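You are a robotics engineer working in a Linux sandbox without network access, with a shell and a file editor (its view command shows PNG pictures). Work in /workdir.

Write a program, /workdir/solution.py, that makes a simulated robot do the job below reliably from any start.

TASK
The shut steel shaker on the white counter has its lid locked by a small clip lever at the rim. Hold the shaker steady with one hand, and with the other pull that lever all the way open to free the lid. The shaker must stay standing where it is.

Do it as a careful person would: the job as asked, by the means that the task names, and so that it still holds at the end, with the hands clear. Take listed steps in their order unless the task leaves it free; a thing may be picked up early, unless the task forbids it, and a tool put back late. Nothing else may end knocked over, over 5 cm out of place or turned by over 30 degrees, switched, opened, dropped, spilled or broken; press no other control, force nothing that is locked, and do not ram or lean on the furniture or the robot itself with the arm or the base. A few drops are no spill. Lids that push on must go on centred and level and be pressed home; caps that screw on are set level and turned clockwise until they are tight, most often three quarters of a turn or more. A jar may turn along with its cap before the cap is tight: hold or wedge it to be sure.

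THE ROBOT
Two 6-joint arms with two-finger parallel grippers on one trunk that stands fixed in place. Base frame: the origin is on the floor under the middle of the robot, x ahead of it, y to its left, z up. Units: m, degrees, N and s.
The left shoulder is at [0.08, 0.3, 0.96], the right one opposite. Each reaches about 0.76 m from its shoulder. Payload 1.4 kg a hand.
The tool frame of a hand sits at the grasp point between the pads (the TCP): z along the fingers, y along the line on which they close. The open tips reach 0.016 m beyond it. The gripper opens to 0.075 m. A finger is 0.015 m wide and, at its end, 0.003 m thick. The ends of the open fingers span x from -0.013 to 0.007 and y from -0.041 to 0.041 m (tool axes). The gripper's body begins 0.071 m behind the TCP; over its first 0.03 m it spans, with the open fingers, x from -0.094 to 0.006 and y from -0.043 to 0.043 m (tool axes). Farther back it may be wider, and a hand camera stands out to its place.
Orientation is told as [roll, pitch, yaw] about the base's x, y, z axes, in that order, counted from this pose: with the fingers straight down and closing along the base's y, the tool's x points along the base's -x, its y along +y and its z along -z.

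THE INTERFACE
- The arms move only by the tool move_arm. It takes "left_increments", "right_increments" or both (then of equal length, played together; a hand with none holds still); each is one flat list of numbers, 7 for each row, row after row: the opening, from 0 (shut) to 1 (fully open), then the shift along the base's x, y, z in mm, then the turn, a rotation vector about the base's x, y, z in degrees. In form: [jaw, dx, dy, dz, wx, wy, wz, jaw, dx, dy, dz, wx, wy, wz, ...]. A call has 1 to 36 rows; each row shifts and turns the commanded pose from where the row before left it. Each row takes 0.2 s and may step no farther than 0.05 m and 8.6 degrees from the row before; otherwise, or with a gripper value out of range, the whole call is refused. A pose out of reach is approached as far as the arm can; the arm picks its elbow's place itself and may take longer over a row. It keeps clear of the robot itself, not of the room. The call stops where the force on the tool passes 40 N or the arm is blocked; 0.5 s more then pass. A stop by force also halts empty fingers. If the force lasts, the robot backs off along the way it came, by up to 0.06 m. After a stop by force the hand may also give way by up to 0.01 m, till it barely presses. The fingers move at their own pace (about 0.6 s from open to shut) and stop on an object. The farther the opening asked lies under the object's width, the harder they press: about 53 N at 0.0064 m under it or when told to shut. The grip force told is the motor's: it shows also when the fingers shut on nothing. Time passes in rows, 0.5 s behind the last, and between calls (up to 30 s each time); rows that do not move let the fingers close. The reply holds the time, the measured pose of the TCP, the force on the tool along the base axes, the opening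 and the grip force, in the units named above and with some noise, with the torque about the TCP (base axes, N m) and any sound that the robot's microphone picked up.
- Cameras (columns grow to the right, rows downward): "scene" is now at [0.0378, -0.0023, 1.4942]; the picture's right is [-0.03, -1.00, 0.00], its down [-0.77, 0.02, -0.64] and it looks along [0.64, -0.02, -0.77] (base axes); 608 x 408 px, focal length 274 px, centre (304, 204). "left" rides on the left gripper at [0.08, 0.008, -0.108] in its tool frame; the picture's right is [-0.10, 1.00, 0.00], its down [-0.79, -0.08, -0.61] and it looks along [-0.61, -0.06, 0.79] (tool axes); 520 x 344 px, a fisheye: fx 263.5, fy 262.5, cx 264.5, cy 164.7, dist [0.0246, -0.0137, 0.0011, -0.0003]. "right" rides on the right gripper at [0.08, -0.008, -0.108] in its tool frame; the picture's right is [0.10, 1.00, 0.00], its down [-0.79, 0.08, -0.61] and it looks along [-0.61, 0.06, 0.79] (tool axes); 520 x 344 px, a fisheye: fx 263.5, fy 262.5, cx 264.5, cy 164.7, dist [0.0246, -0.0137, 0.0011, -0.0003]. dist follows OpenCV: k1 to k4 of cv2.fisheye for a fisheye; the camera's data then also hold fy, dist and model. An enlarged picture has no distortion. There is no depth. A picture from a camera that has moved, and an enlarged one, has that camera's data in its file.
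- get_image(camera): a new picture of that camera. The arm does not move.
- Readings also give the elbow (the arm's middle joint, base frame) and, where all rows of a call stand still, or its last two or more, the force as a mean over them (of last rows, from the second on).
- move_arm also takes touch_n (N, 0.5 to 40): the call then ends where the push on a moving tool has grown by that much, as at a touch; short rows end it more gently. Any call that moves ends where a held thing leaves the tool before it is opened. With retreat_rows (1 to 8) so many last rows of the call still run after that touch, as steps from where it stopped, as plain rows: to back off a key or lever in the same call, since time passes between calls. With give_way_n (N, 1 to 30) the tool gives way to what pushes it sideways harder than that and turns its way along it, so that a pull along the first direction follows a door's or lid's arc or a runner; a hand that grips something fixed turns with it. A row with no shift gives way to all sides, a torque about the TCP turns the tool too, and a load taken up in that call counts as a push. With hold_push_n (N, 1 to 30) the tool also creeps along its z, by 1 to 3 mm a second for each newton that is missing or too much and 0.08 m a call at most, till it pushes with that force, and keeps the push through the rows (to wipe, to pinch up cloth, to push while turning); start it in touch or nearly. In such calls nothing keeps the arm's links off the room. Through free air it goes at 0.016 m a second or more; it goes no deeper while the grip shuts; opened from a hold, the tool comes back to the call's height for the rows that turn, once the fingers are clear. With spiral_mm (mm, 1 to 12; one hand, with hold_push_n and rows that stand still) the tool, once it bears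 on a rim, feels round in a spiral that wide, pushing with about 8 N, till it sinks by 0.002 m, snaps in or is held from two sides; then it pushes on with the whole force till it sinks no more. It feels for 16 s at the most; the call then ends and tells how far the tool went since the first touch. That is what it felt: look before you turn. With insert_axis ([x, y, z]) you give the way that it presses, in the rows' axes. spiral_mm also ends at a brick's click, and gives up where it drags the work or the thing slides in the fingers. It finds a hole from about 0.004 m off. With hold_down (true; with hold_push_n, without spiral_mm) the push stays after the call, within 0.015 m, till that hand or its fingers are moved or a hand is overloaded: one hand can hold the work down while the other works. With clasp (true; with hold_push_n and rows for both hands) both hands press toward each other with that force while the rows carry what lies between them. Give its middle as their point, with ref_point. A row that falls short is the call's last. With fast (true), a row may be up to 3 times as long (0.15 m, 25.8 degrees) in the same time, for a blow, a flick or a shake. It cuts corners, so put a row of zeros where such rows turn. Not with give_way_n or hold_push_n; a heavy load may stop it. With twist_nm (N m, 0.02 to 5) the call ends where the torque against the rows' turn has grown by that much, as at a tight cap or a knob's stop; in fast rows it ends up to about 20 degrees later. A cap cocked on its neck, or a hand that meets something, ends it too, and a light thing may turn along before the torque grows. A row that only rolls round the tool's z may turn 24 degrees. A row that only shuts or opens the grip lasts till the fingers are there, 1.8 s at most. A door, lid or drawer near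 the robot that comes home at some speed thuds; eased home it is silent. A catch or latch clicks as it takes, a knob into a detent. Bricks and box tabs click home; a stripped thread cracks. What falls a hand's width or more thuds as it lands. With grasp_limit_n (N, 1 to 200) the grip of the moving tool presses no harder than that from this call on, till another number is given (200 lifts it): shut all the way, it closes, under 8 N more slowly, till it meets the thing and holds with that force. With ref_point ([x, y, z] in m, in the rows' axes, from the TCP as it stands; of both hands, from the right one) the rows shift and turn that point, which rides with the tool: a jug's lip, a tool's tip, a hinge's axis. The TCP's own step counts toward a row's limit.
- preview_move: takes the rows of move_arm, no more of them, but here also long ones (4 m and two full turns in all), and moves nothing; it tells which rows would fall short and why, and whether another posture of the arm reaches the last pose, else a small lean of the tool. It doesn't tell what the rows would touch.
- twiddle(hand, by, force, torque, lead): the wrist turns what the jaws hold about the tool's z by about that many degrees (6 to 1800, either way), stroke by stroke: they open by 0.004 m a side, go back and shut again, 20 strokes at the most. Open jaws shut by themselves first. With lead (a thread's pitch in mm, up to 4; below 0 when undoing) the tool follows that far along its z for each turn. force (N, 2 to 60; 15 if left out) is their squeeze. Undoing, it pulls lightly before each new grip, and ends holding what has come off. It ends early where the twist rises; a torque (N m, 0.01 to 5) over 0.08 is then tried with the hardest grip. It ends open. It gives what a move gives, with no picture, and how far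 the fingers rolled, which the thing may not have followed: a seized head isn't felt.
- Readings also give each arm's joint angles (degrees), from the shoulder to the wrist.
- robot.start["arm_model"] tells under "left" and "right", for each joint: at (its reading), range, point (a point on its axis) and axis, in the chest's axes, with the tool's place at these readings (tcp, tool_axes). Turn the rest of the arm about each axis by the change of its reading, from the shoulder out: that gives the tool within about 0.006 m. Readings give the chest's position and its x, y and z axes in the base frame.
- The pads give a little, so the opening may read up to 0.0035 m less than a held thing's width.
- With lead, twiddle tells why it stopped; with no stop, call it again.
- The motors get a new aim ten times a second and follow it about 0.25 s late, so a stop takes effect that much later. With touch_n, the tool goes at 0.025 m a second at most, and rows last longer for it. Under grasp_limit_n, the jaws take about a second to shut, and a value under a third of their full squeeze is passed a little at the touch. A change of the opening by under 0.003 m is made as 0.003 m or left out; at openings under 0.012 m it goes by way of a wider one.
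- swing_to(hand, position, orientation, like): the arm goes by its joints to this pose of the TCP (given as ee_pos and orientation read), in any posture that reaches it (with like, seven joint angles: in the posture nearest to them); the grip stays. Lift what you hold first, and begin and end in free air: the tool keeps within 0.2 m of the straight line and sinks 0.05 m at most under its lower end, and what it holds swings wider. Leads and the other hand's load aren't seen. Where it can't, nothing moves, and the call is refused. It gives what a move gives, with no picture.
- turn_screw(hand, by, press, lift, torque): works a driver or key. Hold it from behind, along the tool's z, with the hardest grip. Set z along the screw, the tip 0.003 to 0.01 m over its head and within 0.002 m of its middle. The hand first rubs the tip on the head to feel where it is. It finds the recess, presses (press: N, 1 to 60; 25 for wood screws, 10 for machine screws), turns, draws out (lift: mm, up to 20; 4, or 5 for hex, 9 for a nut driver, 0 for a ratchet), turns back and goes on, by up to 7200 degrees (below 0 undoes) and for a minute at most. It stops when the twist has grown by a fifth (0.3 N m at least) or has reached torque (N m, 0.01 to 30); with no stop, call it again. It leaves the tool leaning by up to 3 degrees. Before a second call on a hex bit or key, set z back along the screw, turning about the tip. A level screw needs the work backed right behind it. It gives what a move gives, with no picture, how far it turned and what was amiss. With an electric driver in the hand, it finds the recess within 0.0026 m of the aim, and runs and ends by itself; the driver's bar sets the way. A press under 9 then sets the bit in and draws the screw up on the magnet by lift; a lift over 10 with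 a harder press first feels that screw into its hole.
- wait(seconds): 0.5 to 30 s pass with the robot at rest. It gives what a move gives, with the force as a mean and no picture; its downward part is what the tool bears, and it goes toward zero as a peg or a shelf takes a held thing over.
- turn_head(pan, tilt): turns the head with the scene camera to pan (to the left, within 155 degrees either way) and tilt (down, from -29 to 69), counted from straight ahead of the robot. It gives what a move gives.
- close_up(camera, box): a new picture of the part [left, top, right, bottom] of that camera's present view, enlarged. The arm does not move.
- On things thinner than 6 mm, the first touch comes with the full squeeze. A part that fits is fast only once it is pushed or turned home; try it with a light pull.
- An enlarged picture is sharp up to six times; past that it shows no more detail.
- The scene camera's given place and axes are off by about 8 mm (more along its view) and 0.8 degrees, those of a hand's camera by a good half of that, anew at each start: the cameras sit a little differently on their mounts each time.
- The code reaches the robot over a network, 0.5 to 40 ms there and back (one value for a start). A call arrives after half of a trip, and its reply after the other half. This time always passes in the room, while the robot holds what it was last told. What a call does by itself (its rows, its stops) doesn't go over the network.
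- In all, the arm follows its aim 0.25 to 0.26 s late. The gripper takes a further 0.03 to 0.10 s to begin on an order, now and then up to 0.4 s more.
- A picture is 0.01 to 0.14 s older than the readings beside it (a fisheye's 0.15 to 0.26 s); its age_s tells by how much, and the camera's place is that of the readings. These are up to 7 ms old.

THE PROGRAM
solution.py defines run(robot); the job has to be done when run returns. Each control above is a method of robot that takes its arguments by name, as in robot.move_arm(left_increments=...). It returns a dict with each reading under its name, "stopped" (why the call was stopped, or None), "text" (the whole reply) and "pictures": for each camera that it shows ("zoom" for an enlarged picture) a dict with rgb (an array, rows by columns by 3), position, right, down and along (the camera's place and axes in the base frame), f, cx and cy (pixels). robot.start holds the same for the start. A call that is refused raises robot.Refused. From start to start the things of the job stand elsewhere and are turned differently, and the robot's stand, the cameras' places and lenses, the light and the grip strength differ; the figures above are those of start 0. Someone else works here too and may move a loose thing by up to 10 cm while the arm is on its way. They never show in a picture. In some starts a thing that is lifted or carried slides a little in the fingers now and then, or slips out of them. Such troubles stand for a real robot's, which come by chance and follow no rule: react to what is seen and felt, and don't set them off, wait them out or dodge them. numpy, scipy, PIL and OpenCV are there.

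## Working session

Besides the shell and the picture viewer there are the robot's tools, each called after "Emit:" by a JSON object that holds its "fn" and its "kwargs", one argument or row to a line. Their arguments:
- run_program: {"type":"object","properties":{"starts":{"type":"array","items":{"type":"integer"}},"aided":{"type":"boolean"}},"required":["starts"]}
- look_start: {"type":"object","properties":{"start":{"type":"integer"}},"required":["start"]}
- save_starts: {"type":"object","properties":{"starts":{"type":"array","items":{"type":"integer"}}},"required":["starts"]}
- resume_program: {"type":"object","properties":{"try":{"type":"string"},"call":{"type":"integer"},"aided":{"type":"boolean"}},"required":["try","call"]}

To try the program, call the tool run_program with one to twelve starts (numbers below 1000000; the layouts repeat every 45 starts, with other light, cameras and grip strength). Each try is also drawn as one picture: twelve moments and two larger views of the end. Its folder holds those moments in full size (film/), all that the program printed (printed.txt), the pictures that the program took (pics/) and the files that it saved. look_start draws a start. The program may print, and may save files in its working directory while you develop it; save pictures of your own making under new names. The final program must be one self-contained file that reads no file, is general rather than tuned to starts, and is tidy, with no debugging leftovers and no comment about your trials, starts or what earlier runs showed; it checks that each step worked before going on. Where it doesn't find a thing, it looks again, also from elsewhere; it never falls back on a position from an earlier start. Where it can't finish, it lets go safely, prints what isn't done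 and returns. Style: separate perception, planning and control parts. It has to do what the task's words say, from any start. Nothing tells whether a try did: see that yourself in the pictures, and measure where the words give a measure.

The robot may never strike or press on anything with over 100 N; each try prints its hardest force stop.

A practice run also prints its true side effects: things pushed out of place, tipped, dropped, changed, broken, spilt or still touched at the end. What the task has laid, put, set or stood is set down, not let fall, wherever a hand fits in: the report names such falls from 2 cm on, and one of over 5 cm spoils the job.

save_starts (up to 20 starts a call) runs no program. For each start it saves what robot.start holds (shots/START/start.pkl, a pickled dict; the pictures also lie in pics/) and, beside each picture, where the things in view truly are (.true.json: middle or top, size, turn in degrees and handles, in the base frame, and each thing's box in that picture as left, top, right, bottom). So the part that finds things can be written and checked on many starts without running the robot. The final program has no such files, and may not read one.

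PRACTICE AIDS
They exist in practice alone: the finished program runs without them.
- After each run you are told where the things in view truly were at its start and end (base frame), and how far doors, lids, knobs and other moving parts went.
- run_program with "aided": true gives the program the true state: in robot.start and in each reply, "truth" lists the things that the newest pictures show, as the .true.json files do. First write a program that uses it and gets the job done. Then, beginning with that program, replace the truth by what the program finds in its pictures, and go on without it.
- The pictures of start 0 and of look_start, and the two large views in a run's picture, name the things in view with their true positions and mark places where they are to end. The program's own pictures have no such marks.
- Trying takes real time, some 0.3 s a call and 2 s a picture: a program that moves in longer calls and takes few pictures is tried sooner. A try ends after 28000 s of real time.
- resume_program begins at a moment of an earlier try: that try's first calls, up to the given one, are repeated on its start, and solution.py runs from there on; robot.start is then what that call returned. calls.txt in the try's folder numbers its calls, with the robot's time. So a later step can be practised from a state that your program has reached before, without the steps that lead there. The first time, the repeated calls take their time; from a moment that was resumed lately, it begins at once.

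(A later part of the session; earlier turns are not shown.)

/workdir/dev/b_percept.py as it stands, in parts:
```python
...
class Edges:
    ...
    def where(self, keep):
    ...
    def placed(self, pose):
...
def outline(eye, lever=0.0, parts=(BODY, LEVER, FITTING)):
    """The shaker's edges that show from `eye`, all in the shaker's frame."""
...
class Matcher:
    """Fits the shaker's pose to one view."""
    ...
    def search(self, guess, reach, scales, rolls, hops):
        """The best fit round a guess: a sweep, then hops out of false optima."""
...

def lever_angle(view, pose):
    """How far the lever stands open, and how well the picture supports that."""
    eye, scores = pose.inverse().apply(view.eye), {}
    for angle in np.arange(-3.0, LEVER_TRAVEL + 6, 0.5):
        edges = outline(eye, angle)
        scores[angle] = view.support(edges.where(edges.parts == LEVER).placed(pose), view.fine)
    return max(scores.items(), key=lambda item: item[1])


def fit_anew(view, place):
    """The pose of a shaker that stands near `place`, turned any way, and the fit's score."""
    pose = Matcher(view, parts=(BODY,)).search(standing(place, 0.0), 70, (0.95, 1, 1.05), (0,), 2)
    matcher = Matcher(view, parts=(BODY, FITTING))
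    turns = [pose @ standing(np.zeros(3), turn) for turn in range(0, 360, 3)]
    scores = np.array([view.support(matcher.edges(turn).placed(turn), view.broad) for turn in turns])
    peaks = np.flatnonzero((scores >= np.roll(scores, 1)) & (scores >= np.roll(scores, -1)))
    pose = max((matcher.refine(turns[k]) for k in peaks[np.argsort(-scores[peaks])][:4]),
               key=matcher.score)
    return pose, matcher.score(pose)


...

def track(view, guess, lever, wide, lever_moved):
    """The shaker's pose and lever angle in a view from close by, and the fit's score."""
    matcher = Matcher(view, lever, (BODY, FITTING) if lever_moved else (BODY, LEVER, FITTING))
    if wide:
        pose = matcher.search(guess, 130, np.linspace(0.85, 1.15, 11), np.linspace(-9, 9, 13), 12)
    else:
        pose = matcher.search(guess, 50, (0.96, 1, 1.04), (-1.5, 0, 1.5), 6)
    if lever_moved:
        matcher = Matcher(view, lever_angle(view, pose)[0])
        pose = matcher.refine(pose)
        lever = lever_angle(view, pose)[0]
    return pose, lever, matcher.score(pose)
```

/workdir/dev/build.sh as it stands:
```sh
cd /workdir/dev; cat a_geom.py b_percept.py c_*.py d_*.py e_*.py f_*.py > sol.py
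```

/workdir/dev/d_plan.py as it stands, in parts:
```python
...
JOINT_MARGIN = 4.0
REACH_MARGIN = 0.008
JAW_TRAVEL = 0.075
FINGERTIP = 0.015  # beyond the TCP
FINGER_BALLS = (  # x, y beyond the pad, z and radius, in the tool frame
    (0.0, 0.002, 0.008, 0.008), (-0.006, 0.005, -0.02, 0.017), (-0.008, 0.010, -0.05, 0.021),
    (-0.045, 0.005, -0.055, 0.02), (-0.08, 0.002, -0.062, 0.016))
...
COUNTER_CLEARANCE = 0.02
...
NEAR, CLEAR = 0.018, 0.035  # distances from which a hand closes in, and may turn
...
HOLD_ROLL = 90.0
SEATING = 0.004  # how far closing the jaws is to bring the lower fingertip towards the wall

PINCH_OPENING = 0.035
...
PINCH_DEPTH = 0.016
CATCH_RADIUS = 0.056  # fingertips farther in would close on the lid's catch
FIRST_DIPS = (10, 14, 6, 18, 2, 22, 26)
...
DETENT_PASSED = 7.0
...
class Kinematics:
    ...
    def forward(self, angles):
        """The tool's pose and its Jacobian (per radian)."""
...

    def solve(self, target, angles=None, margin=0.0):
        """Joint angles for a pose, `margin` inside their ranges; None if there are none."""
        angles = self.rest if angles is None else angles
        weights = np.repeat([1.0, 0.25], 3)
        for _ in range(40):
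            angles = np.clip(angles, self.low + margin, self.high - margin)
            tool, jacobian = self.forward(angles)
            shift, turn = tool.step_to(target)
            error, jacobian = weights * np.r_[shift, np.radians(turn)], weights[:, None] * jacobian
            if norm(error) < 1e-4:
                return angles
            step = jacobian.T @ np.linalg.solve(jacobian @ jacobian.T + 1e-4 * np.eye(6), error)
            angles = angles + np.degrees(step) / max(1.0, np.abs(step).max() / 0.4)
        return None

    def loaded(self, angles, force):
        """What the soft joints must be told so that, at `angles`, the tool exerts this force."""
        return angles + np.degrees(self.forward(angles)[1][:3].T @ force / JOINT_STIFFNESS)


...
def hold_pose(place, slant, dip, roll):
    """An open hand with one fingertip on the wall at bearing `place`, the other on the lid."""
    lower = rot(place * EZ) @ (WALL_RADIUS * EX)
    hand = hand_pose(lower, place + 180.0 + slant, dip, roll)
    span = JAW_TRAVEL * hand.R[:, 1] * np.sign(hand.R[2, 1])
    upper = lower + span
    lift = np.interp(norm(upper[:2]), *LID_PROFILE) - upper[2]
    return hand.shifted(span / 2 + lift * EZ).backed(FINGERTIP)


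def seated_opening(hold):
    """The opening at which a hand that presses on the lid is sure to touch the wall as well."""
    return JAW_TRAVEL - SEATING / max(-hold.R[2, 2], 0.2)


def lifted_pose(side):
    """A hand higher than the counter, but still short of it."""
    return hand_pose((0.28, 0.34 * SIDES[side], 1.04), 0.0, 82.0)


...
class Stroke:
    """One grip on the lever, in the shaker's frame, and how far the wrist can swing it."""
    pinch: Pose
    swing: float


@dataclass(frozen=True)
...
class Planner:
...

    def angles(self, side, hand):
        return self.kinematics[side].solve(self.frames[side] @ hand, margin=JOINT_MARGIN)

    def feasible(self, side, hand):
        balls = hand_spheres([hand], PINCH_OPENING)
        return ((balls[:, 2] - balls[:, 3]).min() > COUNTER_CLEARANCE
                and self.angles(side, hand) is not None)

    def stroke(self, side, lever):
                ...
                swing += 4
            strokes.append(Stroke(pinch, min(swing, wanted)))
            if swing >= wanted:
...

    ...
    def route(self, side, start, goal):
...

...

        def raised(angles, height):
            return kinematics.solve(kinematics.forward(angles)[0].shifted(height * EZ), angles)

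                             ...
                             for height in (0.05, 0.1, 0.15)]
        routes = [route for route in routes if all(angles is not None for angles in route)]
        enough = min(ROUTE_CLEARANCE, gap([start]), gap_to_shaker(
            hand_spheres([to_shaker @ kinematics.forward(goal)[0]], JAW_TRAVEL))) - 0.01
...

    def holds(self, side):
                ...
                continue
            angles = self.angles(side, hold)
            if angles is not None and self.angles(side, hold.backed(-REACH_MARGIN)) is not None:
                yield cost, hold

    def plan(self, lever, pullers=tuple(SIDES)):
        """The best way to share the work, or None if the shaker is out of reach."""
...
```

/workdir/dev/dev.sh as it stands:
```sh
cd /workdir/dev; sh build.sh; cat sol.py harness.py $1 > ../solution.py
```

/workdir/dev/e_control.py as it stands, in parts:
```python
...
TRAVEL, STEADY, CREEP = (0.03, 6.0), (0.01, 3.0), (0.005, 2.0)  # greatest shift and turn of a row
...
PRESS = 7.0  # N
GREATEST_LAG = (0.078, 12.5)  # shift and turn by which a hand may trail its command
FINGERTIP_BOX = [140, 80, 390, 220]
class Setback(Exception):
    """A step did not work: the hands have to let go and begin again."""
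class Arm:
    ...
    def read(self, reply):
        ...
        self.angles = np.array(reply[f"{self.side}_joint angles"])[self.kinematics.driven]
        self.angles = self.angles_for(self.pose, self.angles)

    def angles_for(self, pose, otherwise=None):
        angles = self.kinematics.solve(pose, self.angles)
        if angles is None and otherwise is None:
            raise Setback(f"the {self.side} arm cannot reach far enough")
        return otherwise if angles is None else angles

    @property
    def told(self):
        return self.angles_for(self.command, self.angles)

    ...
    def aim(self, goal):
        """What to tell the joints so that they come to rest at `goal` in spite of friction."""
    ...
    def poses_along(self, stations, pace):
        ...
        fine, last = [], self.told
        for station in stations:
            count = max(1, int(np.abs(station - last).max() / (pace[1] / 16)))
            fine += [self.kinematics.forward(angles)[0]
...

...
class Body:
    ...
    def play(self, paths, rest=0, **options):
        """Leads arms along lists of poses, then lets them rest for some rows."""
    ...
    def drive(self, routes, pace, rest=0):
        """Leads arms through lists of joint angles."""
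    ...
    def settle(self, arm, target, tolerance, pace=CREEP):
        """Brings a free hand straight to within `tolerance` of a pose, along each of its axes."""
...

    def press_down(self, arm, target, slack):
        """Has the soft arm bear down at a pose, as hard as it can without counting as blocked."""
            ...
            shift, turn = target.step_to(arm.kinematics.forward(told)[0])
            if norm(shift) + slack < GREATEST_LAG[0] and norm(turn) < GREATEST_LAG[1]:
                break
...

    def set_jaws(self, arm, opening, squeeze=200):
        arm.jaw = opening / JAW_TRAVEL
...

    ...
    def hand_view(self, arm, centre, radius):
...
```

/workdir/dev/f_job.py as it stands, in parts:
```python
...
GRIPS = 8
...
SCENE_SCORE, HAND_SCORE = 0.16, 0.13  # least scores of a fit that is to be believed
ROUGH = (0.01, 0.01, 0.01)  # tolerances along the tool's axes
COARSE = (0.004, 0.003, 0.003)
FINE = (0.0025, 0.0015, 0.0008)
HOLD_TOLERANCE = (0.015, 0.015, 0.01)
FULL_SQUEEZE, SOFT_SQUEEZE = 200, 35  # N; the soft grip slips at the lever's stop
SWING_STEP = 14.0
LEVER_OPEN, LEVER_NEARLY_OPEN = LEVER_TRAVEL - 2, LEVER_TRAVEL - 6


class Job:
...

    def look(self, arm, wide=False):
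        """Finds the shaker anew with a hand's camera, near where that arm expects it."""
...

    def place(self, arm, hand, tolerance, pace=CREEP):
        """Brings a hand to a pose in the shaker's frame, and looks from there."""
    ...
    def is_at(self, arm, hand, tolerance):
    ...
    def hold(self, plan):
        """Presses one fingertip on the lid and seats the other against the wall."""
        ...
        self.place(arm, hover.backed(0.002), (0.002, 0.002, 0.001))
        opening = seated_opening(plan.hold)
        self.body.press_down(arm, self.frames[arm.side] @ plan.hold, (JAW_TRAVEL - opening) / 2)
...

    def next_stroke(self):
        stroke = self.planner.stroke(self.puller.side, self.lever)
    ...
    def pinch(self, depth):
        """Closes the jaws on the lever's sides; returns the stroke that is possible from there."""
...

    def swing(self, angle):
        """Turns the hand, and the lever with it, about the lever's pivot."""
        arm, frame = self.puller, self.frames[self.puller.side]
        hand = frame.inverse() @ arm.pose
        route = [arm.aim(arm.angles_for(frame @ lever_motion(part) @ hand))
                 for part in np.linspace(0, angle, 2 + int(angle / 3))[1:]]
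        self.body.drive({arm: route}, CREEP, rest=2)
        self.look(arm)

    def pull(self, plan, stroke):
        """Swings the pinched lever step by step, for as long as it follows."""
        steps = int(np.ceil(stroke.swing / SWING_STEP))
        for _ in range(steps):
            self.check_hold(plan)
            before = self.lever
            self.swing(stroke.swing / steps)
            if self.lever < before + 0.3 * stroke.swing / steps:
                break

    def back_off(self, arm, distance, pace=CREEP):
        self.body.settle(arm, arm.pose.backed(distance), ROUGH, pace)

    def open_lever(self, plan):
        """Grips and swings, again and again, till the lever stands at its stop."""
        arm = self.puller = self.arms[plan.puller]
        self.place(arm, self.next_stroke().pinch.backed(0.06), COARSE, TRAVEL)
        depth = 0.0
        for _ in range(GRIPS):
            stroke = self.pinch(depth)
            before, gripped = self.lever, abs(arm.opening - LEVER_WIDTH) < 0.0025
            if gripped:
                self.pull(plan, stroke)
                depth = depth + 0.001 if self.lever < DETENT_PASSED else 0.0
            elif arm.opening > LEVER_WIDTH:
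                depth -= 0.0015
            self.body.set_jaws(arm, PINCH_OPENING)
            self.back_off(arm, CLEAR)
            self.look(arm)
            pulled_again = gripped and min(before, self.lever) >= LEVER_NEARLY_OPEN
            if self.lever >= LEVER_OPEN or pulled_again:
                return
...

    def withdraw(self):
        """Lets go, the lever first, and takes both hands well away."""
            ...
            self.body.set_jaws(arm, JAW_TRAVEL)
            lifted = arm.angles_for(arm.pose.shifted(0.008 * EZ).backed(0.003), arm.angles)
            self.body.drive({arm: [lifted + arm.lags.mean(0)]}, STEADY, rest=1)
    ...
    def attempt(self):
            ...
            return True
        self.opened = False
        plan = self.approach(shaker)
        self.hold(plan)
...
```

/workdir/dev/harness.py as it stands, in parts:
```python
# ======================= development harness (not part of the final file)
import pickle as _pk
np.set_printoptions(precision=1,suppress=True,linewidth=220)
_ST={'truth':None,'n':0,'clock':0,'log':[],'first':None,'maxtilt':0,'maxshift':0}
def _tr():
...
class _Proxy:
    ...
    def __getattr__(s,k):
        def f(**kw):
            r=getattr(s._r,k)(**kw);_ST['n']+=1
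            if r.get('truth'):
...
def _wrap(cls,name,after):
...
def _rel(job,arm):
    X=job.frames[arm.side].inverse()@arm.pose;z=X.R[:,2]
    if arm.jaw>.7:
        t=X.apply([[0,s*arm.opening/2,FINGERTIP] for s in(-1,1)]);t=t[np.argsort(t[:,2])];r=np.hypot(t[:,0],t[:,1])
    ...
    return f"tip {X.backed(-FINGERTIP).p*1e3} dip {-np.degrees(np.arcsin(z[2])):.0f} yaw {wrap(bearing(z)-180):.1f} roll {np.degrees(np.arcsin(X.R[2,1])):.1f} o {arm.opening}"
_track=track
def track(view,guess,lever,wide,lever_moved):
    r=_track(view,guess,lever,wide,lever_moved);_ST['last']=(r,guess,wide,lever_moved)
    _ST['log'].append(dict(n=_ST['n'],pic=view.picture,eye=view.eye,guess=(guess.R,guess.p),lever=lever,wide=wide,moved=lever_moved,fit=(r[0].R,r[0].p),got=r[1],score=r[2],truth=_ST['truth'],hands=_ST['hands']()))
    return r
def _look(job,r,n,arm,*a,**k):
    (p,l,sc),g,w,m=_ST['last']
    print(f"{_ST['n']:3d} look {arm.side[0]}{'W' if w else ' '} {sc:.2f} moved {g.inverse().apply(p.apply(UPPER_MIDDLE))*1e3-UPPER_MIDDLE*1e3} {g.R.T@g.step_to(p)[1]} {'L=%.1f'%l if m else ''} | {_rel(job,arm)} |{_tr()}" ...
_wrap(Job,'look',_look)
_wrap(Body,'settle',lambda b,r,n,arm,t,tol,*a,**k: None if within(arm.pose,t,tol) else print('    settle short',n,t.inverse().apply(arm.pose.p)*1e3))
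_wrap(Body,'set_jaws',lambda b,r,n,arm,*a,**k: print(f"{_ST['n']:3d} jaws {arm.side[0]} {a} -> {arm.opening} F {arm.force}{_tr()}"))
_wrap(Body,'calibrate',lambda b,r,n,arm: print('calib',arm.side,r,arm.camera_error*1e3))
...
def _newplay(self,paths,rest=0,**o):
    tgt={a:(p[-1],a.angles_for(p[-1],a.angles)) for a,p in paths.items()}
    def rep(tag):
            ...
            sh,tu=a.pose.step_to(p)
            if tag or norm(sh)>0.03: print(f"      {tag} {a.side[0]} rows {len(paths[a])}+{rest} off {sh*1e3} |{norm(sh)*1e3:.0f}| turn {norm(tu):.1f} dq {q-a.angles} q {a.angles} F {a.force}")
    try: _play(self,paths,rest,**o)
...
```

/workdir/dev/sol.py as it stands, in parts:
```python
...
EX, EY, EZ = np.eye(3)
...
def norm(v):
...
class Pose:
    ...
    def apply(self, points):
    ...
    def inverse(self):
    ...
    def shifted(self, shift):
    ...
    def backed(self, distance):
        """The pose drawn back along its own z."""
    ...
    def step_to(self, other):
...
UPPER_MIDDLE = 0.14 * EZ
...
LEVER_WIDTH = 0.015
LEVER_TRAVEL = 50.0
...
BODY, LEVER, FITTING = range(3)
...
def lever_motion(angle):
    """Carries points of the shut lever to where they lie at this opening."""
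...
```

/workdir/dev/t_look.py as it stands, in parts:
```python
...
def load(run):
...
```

```bash
cd /workdir/dev; python3 - <<'EOF'
s=open('b_percept.py').read()
old=s[s.index("def track("):]
new='''def track(view, guess, lever, wide):
    """The shaker's pose in a view from close by, and the fit's score. `lever` may be None."""
    matcher = Matcher(view, parts=(BODY, FITTING)) if lever is None else Matcher(view, lever)
    if wide:
        pose = matcher.search(guess, 130, np.linspace(0.85, 1.15, 11), np.linspace(-9, 9, 13), 12)
    else:
        pose = matcher.search(guess, 50, (0.96, 1, 1.04), (-1.5, 0, 1.5), 6)
    return pose, matcher.score(pose)


'''
s=s.replace(old,new)
old=s[s.index("def lever_angle("):s.index("def fit_anew(")]
new='''def lever_angle(view, pose):
    """How far the lever stands open. It shows best from the side or from above."""
    eye = pose.inverse().apply(view.eye)

    def support(angle):
        edges = outline(eye, angle)
        return view.support(edges.where(edges.parts == LEVER).placed(pose), view.fine)

    return float(np.clip(max(np.arange(-3, LEVER_TRAVEL + 5, 0.5), key=support), 0, LEVER_TRAVEL))


'''
s=s.replace(old,new)
open('b_percept.py','w').write(s)

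s=open('d_plan.py').read()
old=s[s.index("    def solve(self"):s.index("    def loaded(self")]
new='''    def nearest(self, target, angles, margin=0.0):
        """The joint angles, `margin` inside their ranges, that come nearest to a pose."""
        low, high = self.low + margin, self.high - margin
        weights = np.repeat([1.0, 0.1], 3)
        angles = np.clip(angles, low, high)
        for _ in range(40):
            tool, jacobian = self.forward(angles)
            shift, turn = tool.step_to(target)
            error, jacobian = weights * np.r_[shift, np.radians(turn)], weights[:, None] * jacobian
            jacobian *= np.where(error @ jacobian > 0, angles < high, angles > low)
            damping = (1e-6 + 0.5 * error @ error) * np.eye(6)
            step = np.degrees(np.linalg.solve(jacobian.T @ jacobian + damping, error @ jacobian))
            angles = np.clip(angles + step, low, high)
            if np.abs(step).max() < 0.005:
                break
        return angles

    def reaches(self, target):
        """Whether a pose can be taken with every joint well inside its range."""
        shift, turn = self.forward(self.nearest(target, self.rest, JOINT_MARGIN))[0].step_to(target)
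        return norm(shift) < 0.0005 and norm(turn) < 0.2

'''
s=s.replace(old,new)
s=s.replace('''    def angles(self, side, hand):
        return self.kinematics[side].solve(self.frames[side] @ hand, margin=JOINT_MARGIN)

''','''    def reaches(self, side, hand):
        return self.kinematics[side].reaches(self.frames[side] @ hand)

''')
s=s.replace('''        return ((balls[:, 2] - balls[:, 3]).min() > COUNTER_CLEARANCE
                and self.angles(side, hand) is not None)''','''        return (balls[:, 2] - balls[:, 3]).min() > COUNTER_CLEARANCE and self.reaches(side, hand)''')
s=s.replace("kinematics.solve(kinematics.forward(angles)[0].shifted(height * EZ), angles)","kinematics.nearest(kinematics.forward(angles)[0].shifted(height * EZ), angles)")
s=s.replace("        routes = [route for route in routes if all(angles is not None for angles in route)]\n","")
s=s.replace('''            angles = self.angles(side, hold)
            if angles is not None and self.angles(side, hold.backed(-REACH_MARGIN)) is not None:
''','''            if self.reaches(side, hold) and self.reaches(side, hold.backed(-REACH_MARGIN)):
''')
old=s[s.index("def seated_opening("):s.index("def lifted_pose(")]
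s=s.replace(old,'')
s=s.replace("SEATING = 0.004  # how far closing the jaws is to bring the lower fingertip towards the wall\n","")
s=s.replace("CATCH_RADIUS = 0.056","CATCH_RADIUS = 0.058")
s=s.replace("    return hand.shifted(span / 2 + lift * EZ).backed(FINGERTIP)","    return hand.shifted(span / 2 + lift * EZ).backed(FINGERTIP + FINGER_ROUNDING)")
s=s.replace("FINGERTIP = 0.015  # beyond the TCP\n","FINGERTIP = 0.015  # beyond the TCP\nFINGER_ROUNDING = 0.0015\n")
s=s.replace('''    pinch: Pose
    swing: float
''','''    pinch: Pose
    swing: float
    to_stop: bool
''')
s=s.replace("strokes.append(Stroke(pinch, min(swing, wanted)))","strokes.append(Stroke(pinch, min(swing, wanted), lever + swing >= LEVER_TRAVEL + 4))")
open('d_plan.py','w').write(s)

s=open('e_control.py').read()
s=s.replace('''        self.angles = self.angles_for(self.pose, self.angles)

    def angles_for(self, pose, otherwise=None):
        angles = self.kinematics.solve(pose, self.angles)
        if angles is None and otherwise is None:
            raise Setback(f"the {self.side} arm cannot reach far enough")
        return otherwise if angles is None else angles
''','''        self.angles = self.angles_for(self.pose)

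    def angles_for(self, pose):
        return self.kinematics.nearest(pose, self.angles)
''')
s=s.replace("return self.angles_for(self.command, self.angles)","return self.angles_for(self.command)")
s=s.replace('''        for station in stations:
            count''','''        for station in np.clip(stations, self.kinematics.low + 0.3, self.kinematics.high - 0.3):
            count''')
s=s.replace("def press_down(self, arm, target, slack):","def press_down(self, arm, target):").replace("norm(shift) + slack <","norm(shift) <")
s=s.replace("GREATEST_LAG = (0.078, 12.5)","GREATEST_LAG = (0.075, 12.0)")
s=s.replace('''    def set_jaws(self''','''    def narrow(self, arm, by):
        """Closes the jaws a little, while the upper fingertip keeps its place and its load."""
        arm.jaw -= by / JAW_TRAVEL
        self.play({arm: [arm.command.shifted(by / 2 * EZ)]})

    def set_jaws(self''')
open('e_control.py','w').write(s)

s=open('f_job.py').read()
s=s.replace("lever_angle(view, pose)[0]","lever_angle(view, pose)")
old=s[s.index("    def look(self"):s.index("    def place(self")]
new='''    def look(self, arm, wide=False, lever_known=True):
        """Finds the shaker anew with a hand's camera, near where that arm expects it."""
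        guess = self.frames[arm.side]
        view = self.body.hand_view(arm, guess.apply(0.125 * EZ), 0.095)
        pose, score = track(view, guess, self.lever if lever_known else None, wide)
        shift = norm(pose.apply(UPPER_MIDDLE) - guess.apply(UPPER_MIDDLE))
        if score < HAND_SCORE or shift > (0.05 if wide else 0.02):
            raise Setback(f"the {arm.side} hand does not see the shaker where it was")
        self.frames[arm.side] = pose
        return view

    def read_lever(self):
        """Measures the lever's angle from the side, with the holding hand's camera."""
        view = self.look(self.holder, lever_known=False)
        self.lever = lever_angle(view, self.frames[self.holder.side])

'''
s=s.replace(old,new)
old=s[s.index("        opening = seated_opening"):s.index("    def next_stroke(self")]
new='''        self.body.press_down(arm, self.frames[arm.side] @ plan.hold)
        self.look(arm)
        self.secure_hold(plan)

    def secure_hold(self, plan):
        """Checks that the lid bears the hand, and snugs its lower fingertip up to the wall."""
        arm = self.holder
        if not self.is_at(arm, plan.hold, HOLD_TOLERANCE):
            raise Setback("the holding hand does not rest on the shaker")
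        closing = max(0.0032, SEATING / -plan.hold.R[2, 2])
        if arm.opening - closing > NARROWEST_HOLD:
            self.body.narrow(arm, closing)

'''
s=s.replace(old,new)
s=s.replace("HOLD_TOLERANCE = (0.015, 0.015, 0.01)\n","HOLD_TOLERANCE = (0.02, 0.02, 0.012)\nSEATING = 0.0013  # how far the lower fingertip is moved towards the wall at a time\nNARROWEST_HOLD = 0.048\n")
old=s[s.index("    def swing(self"):s.index("    def withdraw(self")]
new='''    def swing(self, angle):
        """Turns the hand, and the lever with it, about the lever's pivot."""
        arm, frame = self.puller, self.frames[self.puller.side]
        hand = frame.inverse() @ arm.pose
        route = [arm.aim(arm.angles_for(frame @ lever_motion(part) @ hand))
                 for part in np.linspace(0, angle, 2 + int(abs(angle) / 3))[1:]]
        self.body.drive({arm: route}, CREEP, rest=2)

    def pull(self, plan, stroke):
        """Swings the pinched lever step by step, and sets the shaker down if it tips along."""
        arm, steps = self.puller, int(np.ceil(stroke.swing / SWING_STEP))
        upright = self.frames[arm.side]
        for _ in range(steps):
            self.secure_hold(plan)
            self.swing(stroke.swing / steps)
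            self.look(arm, lever_known=False)
            tilt = upright.step_to(self.frames[arm.side])[1] @ upright.R[:, 1]
            if tilt > GREATEST_TILT:
                self.swing(-tilt)
                break

    def back_off(self, arm, distance, pace=CREEP):
        self.body.settle(arm, arm.pose.backed(distance), ROUGH, pace)

    def open_lever(self, plan):
        """Grips and swings, again and again, till the lever stands at its stop."""
        arm = self.puller = self.arms[plan.puller]
        self.place(arm, self.next_stroke().pinch.backed(0.06), COARSE, TRAVEL)
        depth = 0.0
        for _ in range(GRIPS):
            stroke = self.pinch(depth)
            misfit = arm.opening - LEVER_WIDTH
            if abs(misfit) < WIDTH_TOLERANCE:
                self.pull(plan, stroke)
            self.body.set_jaws(arm, PINCH_OPENING)
            self.back_off(arm, CLEAR)
            self.read_lever()
            self.look(arm)
            if abs(misfit) < WIDTH_TOLERANCE and stroke.to_stop and self.lever >= LEVER_OPEN:
                return
            if misfit > WIDTH_TOLERANCE:
                depth -= 0.0015
            else:
                depth = depth + 0.001 if self.lever < DETENT_PASSED else 0.0
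        raise Setback("the lever does not open")

'''
s=s.replace(old,new)
s=s.replace("LEVER_OPEN, LEVER_NEARLY_OPEN = LEVER_TRAVEL - 2, LEVER_TRAVEL - 6\n","WIDTH_TOLERANCE = 0.0025\nGREATEST_TILT = 3.5\nLEVER_OPEN, LEVER_NEARLY_OPEN = LEVER_TRAVEL - 3, LEVER_TRAVEL - 6\n")
s=s.replace("arm.angles_for(arm.pose.shifted(0.008 * EZ).backed(0.003), arm.angles)","arm.angles_for(arm.pose.shifted(0.008 * EZ).backed(0.003))")
s=s.replace("        self.opened = False\n        plan","        self.lever, self.opened = lever if self.lever_touched else 0.0, False\n        plan")
open('f_job.py','w').write(s)

s=open('harness.py').read()
old=s[s.index("_track=track"):s.index("_wrap(Job,'look',_look)")]
new='''_track=track
def track(view,guess,lever,wide):
    r=_track(view,guess,lever,wide);_ST['last']=(r,guess,wide,lever)
    _ST['log'].append(dict(n=_ST['n'],pic=view.picture,eye=view.eye,guess=(guess.R,guess.p),lever=lever,wide=wide,fit=(r[0].R,r[0].p),score=r[1],truth=_ST['truth'],hands=_ST['hands'](),roles=[getattr(a,'side',None) for a in(_ST['job'].holder,_ST['job'].puller)]))
    return r
def _look(job,r,n,arm,*a,**k):
    (p,sc),g,w,l=_ST['last'];_ST['log'][-1]['side']=arm.side
    print(f"{_ST['n']:3d} look {arm.side[0]}{'W' if w else ' ' if l is not None else '?'} {sc:.2f} mv {g.inverse().apply(p.apply(UPPER_MIDDLE))*1e3-UPPER_MIDDLE*1e3} {g.R.T@g.step_to(p)[1]} | {_rel(job,arm)} |{_tr()}")
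_wrap(Job,'read_lever',lambda j,r,n: print(f"    lever read {j.lever}"))
_wrap(Body,'narrow',lambda b,r,n,arm,by: print(f"{_ST['n']:3d} narrow {arm.opening} F {arm.force} grasp {_ST['reply'][arm.side+'_grasp_force']}"))
'''
s=s.replace(old,new)
s=s.replace("r=getattr(s._r,k)(**kw);_ST['n']+=1","r=_ST['reply']=getattr(s._r,k)(**kw);_ST['n']+=1")
s=s.replace("a.angles_for(p[-1],a.angles)","a.angles_for(p[-1])").replace("if arm.jaw>.7:","if arm.jaw>.55:").replace("if tag or norm(sh)>0.03:","if tag or norm(sh)>0.078 or norm(tu)>13:")
open('harness.py','w').write(s)
EOF
cat t_plan.py; sh dev.sh
```

```text
import pickle,time,sys
from sol import *
L=pickle.load(open('layouts.pkl','rb'))
def desc(h): 
    z=h.R[:,2];return f"from {wrap(bearing(z)+180):.0f} dip {-np.degrees(np.arcsin(z[2])):.0f}"
for n,(C,th) in enumerate(L):
    d=pickle.load(open(f'../shots/{n}/start.pkl','rb'));K={s:Kinematics(d,s) for s in SIDES}
    S=standing(C,th);t=time.time();pl=Planner(K,dict.fromkeys(SIDES,S));p=pl.plan(0);t=time.time()-t
    if not p: print(n,'NONE');continue
    a=0;st=[]
    while a<50 and len(st)<6:
        s=pl.stroke(p.puller,a)
        if not s: st.append(None);break
        st.append(f'{desc(s.pinch)[-6:]}/{s.swing:.0f}');a+=s.swing
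    cam=p.hold.apply([.08,0,-.108])
    print(n,C[:2].round(2),round(th),'P',p.puller[0],'hold at',round(bearing(p.hold.backed(-.015).p)),desc(p.hold),'cam',round(bearing(cam)),'look',[(round(norm(v.p[:2]),2),desc(v)[-6:]) for v in p.lookouts.values()],st,'q',pl.angles(p.holder,p.hold).round(),'%.1fs'%t)
```

```bash
cd /workdir/dev; sed -i "s/'q',pl.angles(p.holder,p.hold).round(),/'q',K[p.holder].nearest(S@p.hold,K[p.holder].rest).round(),/; s/while a<50 and len(st)<6:/while len(st)<6:/; s/;a+=s.swing/;a=min(50,a+s.swing)\n        if s.to_stop: break/" t_plan.py; python3 t_plan.py | cut -c1-190 | awk 'NR%1==0' | sed -e "s/look.*)\] \[/[/" 
```

```text
0 [ 0.56 -0.08] 136 P l hold at 85 from 85 dip 25 cam 57 ['dip 10/20', 'dip 30/36'] q [  9.  13. 106.   0.  61.  75.] 0.1s
1 [0.49 0.11] 111 P l hold at 85 from 85 dip 25 cam 57 ['dip 14/20', 'dip 35/36'] q [ 51.  14. 104.   1. 122. 107.] 0.1s
2 [0.63 0.  ] 119 P l hold at 85 from 85 dip 25 cam 57 ['dip 10/20', 'dip 30/36'] q [24. 25. 90. -1. 90. 90.] 0.1s
3 [ 0.53 -0.25] 156 P l hold at 85 from 85 dip 25 cam 57 ['dip 10/20', 'dip 25/32', 'dip 20/6'] q [-19.  32.  72.  55.  27.  23.] 0.5s
4 [ 0.63 -0.04] 198 P r hold at -85 from -85 dip 25 cam -57 ['dip 10/20', 'dip 30/36'] q [14. 56. 35. 36. 44. 61.] 0.4s
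5 [ 0.47 -0.11] 126 P l hold at 85 from 85 dip 25 cam 57 ['dip 10/20', 'dip 30/36'] q [ 10. -14. 133.  -3.  71.  81.] 0.1s
6 [0.6  0.02] 226 P r hold at -85 from -85 dip 25 cam -57 ['dip 10/20', 'dip 30/36'] q [16. 22. 95.  0. 69. 80.] 0.1s
7 [ 0.65 -0.14] 189 P r hold at -55 from -55 dip 25 cam -27 ['dip 10/20', 'dip 30/36'] q [29. 54. 43. 19. 75. 83.] 0.2s
8 [ 0.67 -0.09] 121 P l hold at 85 from 85 dip 25 cam 57 ['dip 10/20', 'dip 20/28', 'dip 20/8'] q [11. 29. 85.  2. 76. 83.] 0.1s
9 [0.61 0.11] 220 P r hold at -85 from -85 dip 25 cam -57 ['dip 10/20', 'dip 30/36'] q [ 2. 25. 89.  9. 51. 68.] 0.2s
10 [0.4  0.15] 121 P l hold at 85 from 85 dip 25 cam 57 ['dip 14/20', 'dip 35/36'] q [ 61.   9. 110.   0. 122. 107.] 0.1s
11 [0.49 0.2 ] 239 P r hold at -85 from -85 dip 25 cam -57 ['dip 10/20', 'dip 30/36'] q [ -6. -12. 131.  -1.  61.  75.] 0.1s
12 [ 0.6  -0.02] 156 P l hold at 85 from 85 dip 25 cam 57 ['dip 10/20', 'dip 30/36'] q [10. 37. 69. 20. 46. 63.] 0.5s
13 [ 0.7  -0.08] 237 P r hold at -85 from -85 dip 25 cam -57 ['dip 10/20', 'dip 25/32', 'dip 20/6'] q [27. 51. 48. 16. 89. 90.] 0.1s
14 [ 0.47 -0.14] 208 P r hold at -85 from -85 dip 25 cam -57 ['dip 10/20', 'dip 30/36'] q [36. 21. 97. -1. 72. 81.] 0.1s
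15 [ 0.6  -0.04] 255 P r hold at -85 from -85 dip 25 cam -57 ['dip 10/20', 'dip 25/32', 'dip 20/6'] q [ 37.  24.  92.   2. 114. 102.] 0.1s
16 [ 0.63 -0.03] 194 P r hold at -78 from -78 dip 25 cam -50 ['dip 10/20', 'dip 30/36'] q [14. 53. 42. 31. 47. 64.] 0.3s
17 [ 0.74 -0.  ] 132 P l hold at 78 from 78 dip 25 cam 50 ['dip 10/20', 'dip 15/24', 'dip 20/12'] q [17. 57. 38. 21. 78. 84.] 0.1s
18 [ 0.55 -0.14] 251 P r hold at -85 from -85 dip 25 cam -57 ['dip 18/20', 'dip 35/36'] q [ 48.  29.  83.   7. 121. 106.] 0.2s
19 [0.53 0.1 ] 144 P l hold at 85 from 85 dip 25 cam 57 ['dip 10/20', 'dip 30/36'] q [30. 21. 96. -1. 74. 82.] 0.1s
20 [0.57 0.03] 131 P l hold at 85 from 85 dip 25 cam 57 ['dip 10/20', 'dip 30/36'] q [ 25.  18. 101.  -3.  80.  85.] 0.1s
21 [ 0.56 -0.03] 252 P r hold at -85 from -85 dip 25 cam -57 ['dip 10/20', 'dip 30/36'] q [ 38.  14. 105.  -2. 113. 101.] 0.1s
22 [0.56 0.01] 227 P r hold at -85 from -85 dip 25 cam -57 ['dip 10/20', 'dip 30/36'] q [ 20.  14. 106.  -3.  73.  82.] 0.1s
23 [ 0.6  -0.01] 198 P r hold at -85 from -85 dip 25 cam -57 ['dip 10/20', 'dip 30/36'] q [12. 44. 56. 29. 42. 58.] 0.1s
24 [ 0.5  -0.17] 110 P l hold at 85 from 85 dip 25 cam 57 ['dip 10/20', 'dip 30/36'] q [  8. -14. 134.  -4.  84.  87.] 0.1s
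25 [ 0.63 -0.12] 163 P l hold at 78 from 78 dip 25 cam 50 ['dip 10/20', 'dip 30/36'] q [-2. 47. 50. 38. 36. 50.] 0.7s
26 [0.62 0.07] 257 P r hold at -85 from -85 dip 25 cam -57 ['dip 10/20', 'dip 15/24', 'dip 20/12'] q [ 23.  16. 103.  -3. 103.  96.] 0.1s
27 [0.62 0.06] 146 P l hold at 85 from 85 dip 25 cam 57 ['dip 10/20', 'dip 30/36'] q [21. 37. 71. 10. 63. 76.] 0.1s
28 [0.53 0.2 ] 202 P r hold at -85 from -85 dip 25 cam -57 ['dip 10/20', 'dip 30/36'] q [-13.  28.  78.  47.  28.  30.] 0.2s
29 [0.65 0.1 ] 131 P l hold at 85 from 85 dip 25 cam 57 ['dip 10/20', 'dip 30/36'] q [29. 43. 62. 10. 83. 87.] 0.1s
30 [0.58 0.03] 210 P r hold at -85 from -85 dip 25 cam -57 ['dip 10/20', 'dip 30/36'] q [11. 27. 86. 10. 51. 67.] 1.1s
31 [0.51 0.01] 177 P l hold at 85 from 85 dip 25 cam 57 ['dip 10/20', 'dip 30/36'] q [12. 38. 64. 40. 32. 42.] 0.2s
32 [ 0.51 -0.11] 186 P r hold at -85 from -85 dip 25 cam -57 ['dip 10/20', 'dip 30/36'] q [24. 40. 64. 25. 42. 59.] 0.1s
33 [0.48 0.02] 141 P l hold at 85 from 85 dip 25 cam 57 ['dip 10/20', 'dip 30/36'] q [ 25.   4. 118.  -5.  71.  81.] 0.1s
34 [ 0.61 -0.01] 207 P r hold at -85 from -85 dip 25 cam -57 ['dip 10/20', 'dip 30/36'] q [14. 37. 70. 16. 51. 68.] 1.5s
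35 [ 0.49 -0.29] 184 P r hold at -70 from -70 dip 25 cam -42 ['dip 10/20', 'dip 30/36'] q [45. 55. 40. 22. 71. 81.] 0.2s
36 [ 0.46 -0.08] 212 P r hold at -85 from -85 dip 25 cam -57 ['dip 10/20', 'dip 30/36'] q [ 31.   9. 111.  -4.  70.  80.] 0.1s
37 [ 0.71 -0.11] 189 P r hold at -55 from -55 dip 16 cam -28 ['dip 10/20', 'dip 30/36'] q [23. 63. 34. 10. 68. 83.] 0.7s
38 [0.58 0.  ] 128 P l hold at 85 from 85 dip 25 cam 57 ['dip 10/20', 'dip 30/36'] q [ 23.  16. 103.  -4.  81.  86.] 0.1s
39 [0.54 0.11] 157 P l hold at 85 from 85 dip 25 cam 57 ['dip 10/20', 'dip 30/36'] q [27. 33. 78.  9. 58. 73.] 0.1s
40 [0.54 0.08] 151 P l hold at 85 from 85 dip 25 cam 57 ['dip 10/20', 'dip 30/36'] q [25. 26. 89.  4. 62. 76.] 0.1s
41 [0.61 0.04] 253 P r hold at -85 from -85 dip 25 cam -57 ['dip 10/20', 'dip 25/32', 'dip 20/6'] q [ 26.  16. 103.  -3. 103.  96.] 0.1s
42 [0.72 0.02] 155 P l hold at 62 from 62 dip 25 cam 34 ['dip 10/20', 'dip 30/36'] q [17. 53. 44. 19. 72. 81.] 0.2s
43 [ 0.62 -0.04] 117 P l hold at 85 from 85 dip 25 cam 57 ['dip 10/20', 'dip 30/36'] q [ 21.  18. 101.  -4.  89.  89.] 0.1s
44 [0.49 0.04] 184 P l hold at 85 from 85 dip 25 cam 57 ['dip 10/20', 'dip 30/36'] q [16. 42. 57. 49. 30. 36.] 0.1s
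```

```bash
cd /workdir/dev; python3 - <<'EOF'
s=open('harness.py').read()
s=s.replace("import pickle as _pk\n","""import pickle as _pk,builtins as _bi
_LOG=open('log.txt','w')
def print(*a):
    _bi.print(*a,file=_LOG,flush=True)
    if str(a[0]).startswith(('END','Beginning','Done','Not done','   !!')): _bi.print(*a)
""")
open('harness.py','w').write(s)
EOF
sh dev.sh
```

```text
(no output)
```

Emit:
{"fn": "run_program", "kwargs": {
  "starts": [18,10,17,26,35,44],
  "aided": true
}}

```text
start 18: the program ran to its end; ended at 150 s after 96 calls; force stops 0; side effects: none; picture: runs/022_start18/film.png
truly, at the start (base frame, m): front steel shaker middle [0.558, -0.133, 0.982], turned -57.0 degrees; front steel shaker clip middle [0.535, -0.19, 1.05], turned to 0.0 degrees (shut 0.0, open 50.0); front steel shaker lid middle [0.553, -0.136, 1.058], turned to -0.0 degrees (shut 0.0, open 105.0)
truly, at the end (base frame, m): front steel shaker middle [0.563, -0.134, 0.982], turned -54.0 degrees; front steel shaker clip middle [0.538, -0.209, 1.039], turned to 49.5 degrees (shut 0.0, open 50.0); front steel shaker lid middle [0.558, -0.138, 1.058], turned to -0.0 degrees (shut 0.0, open 105.0)
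truly, parts that move: front steel shaker clip turns from 0 (shut) to 50 (open) degrees: 0 at the start, 0 to 50 on the way, 49.5 at the end; front steel shaker lid turns from 0 (shut) to 105 (open) degrees: -0 at the start, -0 to -0 on the way, -0 at the end
Done: the lever is open and the shaker stands.
END clock 148.6 max tilt 0  T:d=[ 5 -1  0] yaw+3 tilt0 lev=49.5

start 10: the program ran to its end; ended at 156 s after 82 calls; force stops 0; side effects: none; picture: runs/022_start10/film.png
truly, at the start (base frame, m): front steel shaker middle [0.401, 0.144, 0.982], turned 173.0 degrees; front steel shaker clip middle [0.373, 0.199, 1.05], turned to 0.0 degrees (shut 0.0, open 50.0); front steel shaker lid middle [0.402, 0.15, 1.058], turned to -0.0 degrees (shut 0.0, open 105.0)
truly, at the end (base frame, m): front steel shaker middle [0.408, 0.148, 0.982], turned 176.0 degrees; front steel shaker clip middle [0.367, 0.216, 1.039], turned to 50.0 degrees (shut 0.0, open 50.0); front steel shaker lid middle [0.409, 0.154, 1.058], turned to -0.0 degrees (shut 0.0, open 105.0)
truly, parts that move: front steel shaker clip turns from 0 (shut) to 50 (open) degrees: 0 at the start, 0 to 50 on the way, 50 at the end; front steel shaker lid turns from 0 (shut) to 105 (open) degrees: -0 at the start, -0 to -0 on the way, -0 at the end
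Done: the lever is open and the shaker stands.
END clock 154.7 max tilt 0  T:d=[7 4 0] yaw+3 tilt0 lev=50.0

start 17: the program ran to its end; ended at 175 s after 113 calls; force stops 0; side effects: none; picture: runs/022_start17/film.png
truly, at the start (base frame, m): front steel shaker middle [0.744, -0.007, 0.982], turned -176.0 degrees; front steel shaker clip middle [0.706, 0.041, 1.05], turned to 0.0 degrees (shut 0.0, open 50.0)
truly, at the end (base frame, m): front steel shaker middle [0.754, -0.006, 0.982], turned 177.0 degrees; front steel shaker clip middle [0.711, 0.061, 1.04], turned to 47.3 degrees (shut 0.0, open 50.0); front steel shaker lid middle [0.754, 0.001, 1.058], turned to -0.0 degrees (shut 0.0, open 105.0)
truly, parts that move: front steel shaker clip turns from 0 (shut) to 50 (open) degrees: 0 at the start, 0 to 47.4 on the way, 47.3 at the end; front steel shaker lid turns from 0 (shut) to 105 (open) degrees: -0 at the start, -0 to -0 on the way, -0 at the end
   !! ['stopped in row 16 (left hand): the arm was blocked; the commanded pose is now the measured one']
Beginning again: stopped in row 16 (left hand): the arm was blocked; the commanded pose is now the measured one
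   !! ['left hand out of reach, approached as far as the arm can: row 1 (row 1: joint 3, 4 at its end (1 is at the shoulder); short by 0.03 m and 4.0 degrees)']
Done: the lever is open and the shaker stands.
END clock 173.9 max tilt 0  T:d=[10  1  0] yaw-7 tilt0 lev=47.3

start 26: the program ran to its end; ended at 159 s after 103 calls; force stops 0; side effects: none; picture: runs/022_start26/film.png
truly, at the start (base frame, m): front steel shaker middle [0.628, 0.078, 0.982], turned -51.0 degrees; front steel shaker clip middle [0.611, 0.019, 1.05], turned to 0.0 degrees (shut 0.0, open 50.0); front steel shaker lid middle [0.624, 0.074, 1.058], turned to -0.0 degrees (shut 0.0, open 105.0)
truly, at the end (base frame, m): front steel shaker middle [0.635, 0.077, 0.982], turned -50.0 degrees; front steel shaker clip middle [0.614, 0.0, 1.039], turned to 50.0 degrees (shut 0.0, open 50.0); front steel shaker lid middle [0.63, 0.073, 1.058], turned to -0.0 degrees (shut 0.0, open 105.0)
truly, parts that move: front steel shaker clip turns from 0 (shut) to 50 (open) degrees: 0 at the start, 0 to 50 on the way, 50 at the end; front steel shaker lid turns from 0 (shut) to 105 (open) degrees: -0 at the start, -0 to -0 on the way, -0 at the end
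Done: the lever is open and the shaker stands.
END clock 157.3 max tilt 0  T:d=[ 7 -1  0] yaw+1 tilt0 lev=50.0

start 35: the program ran to its end; ended at 130 s after 79 calls; force stops 0; side effects: none; picture: runs/022_start35/film.png
truly, at the start (base frame, m): front steel shaker middle [0.499, -0.293, 0.982], turned -124.0 degrees; front steel shaker clip middle [0.437, -0.294, 1.05], turned to 0.0 degrees (shut 0.0, open 50.0); front steel shaker lid middle [0.494, -0.29, 1.058], turned to -0.0 degrees (shut 0.0, open 105.0)
truly, at the end (base frame, m): front steel shaker middle [0.506, -0.296, 0.982], turned -127.0 degrees; front steel shaker clip middle [0.426, -0.295, 1.039], turned to 49.6 degrees (shut 0.0, open 50.0); front steel shaker lid middle [0.501, -0.293, 1.058], turned to -0.0 degrees (shut 0.0, open 105.0)
truly, parts that move: front steel shaker clip turns from 0 (shut) to 50 (open) degrees: 0 at the start, 0 to 50 on the way, 49.6 at the end; front steel shaker lid turns from 0 (shut) to 105 (open) degrees: -0 at the start, -0 to -0 on the way, -0 at the end
Done: the lever is open and the shaker stands.
END clock 128.8 max tilt 0  T:d=[ 7 -3  0] yaw-3 tilt0 lev=49.6

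start 44: the program ran to its end; ended at 120 s after 77 calls; force stops 0; side effects: none; picture: runs/022_start44/film.png
truly, at the start (base frame, m): front steel shaker middle [0.492, 0.034, 0.982], turned -124.0 degrees; front steel shaker clip middle [0.43, 0.033, 1.05], turned to 0.0 degrees (shut 0.0, open 50.0); front steel shaker lid middle [0.487, 0.037, 1.058], turned to -0.0 degrees (shut 0.0, open 105.0)
truly, at the end (base frame, m): front steel shaker middle [0.492, 0.038, 0.982], turned -124.0 degrees; front steel shaker clip middle [0.413, 0.036, 1.039], turned to 50.0 degrees (shut 0.0, open 50.0); front steel shaker lid middle [0.487, 0.042, 1.058], turned to -0.0 degrees (shut 0.0, open 105.0)
truly, parts that move: front steel shaker clip turns from 0 (shut) to 50 (open) degrees: 0 at the start, 0 to 50 on the way, 50 at the end; front steel shaker lid turns from 0 (shut) to 105 (open) degrees: -0 at the start, -0 to -0 on the way, -0 at the end
Done: the lever is open and the shaker stands.
END clock 119.1 max tilt 0  T:d=[0 4 0] yaw+0 tilt0 lev=50.0
```

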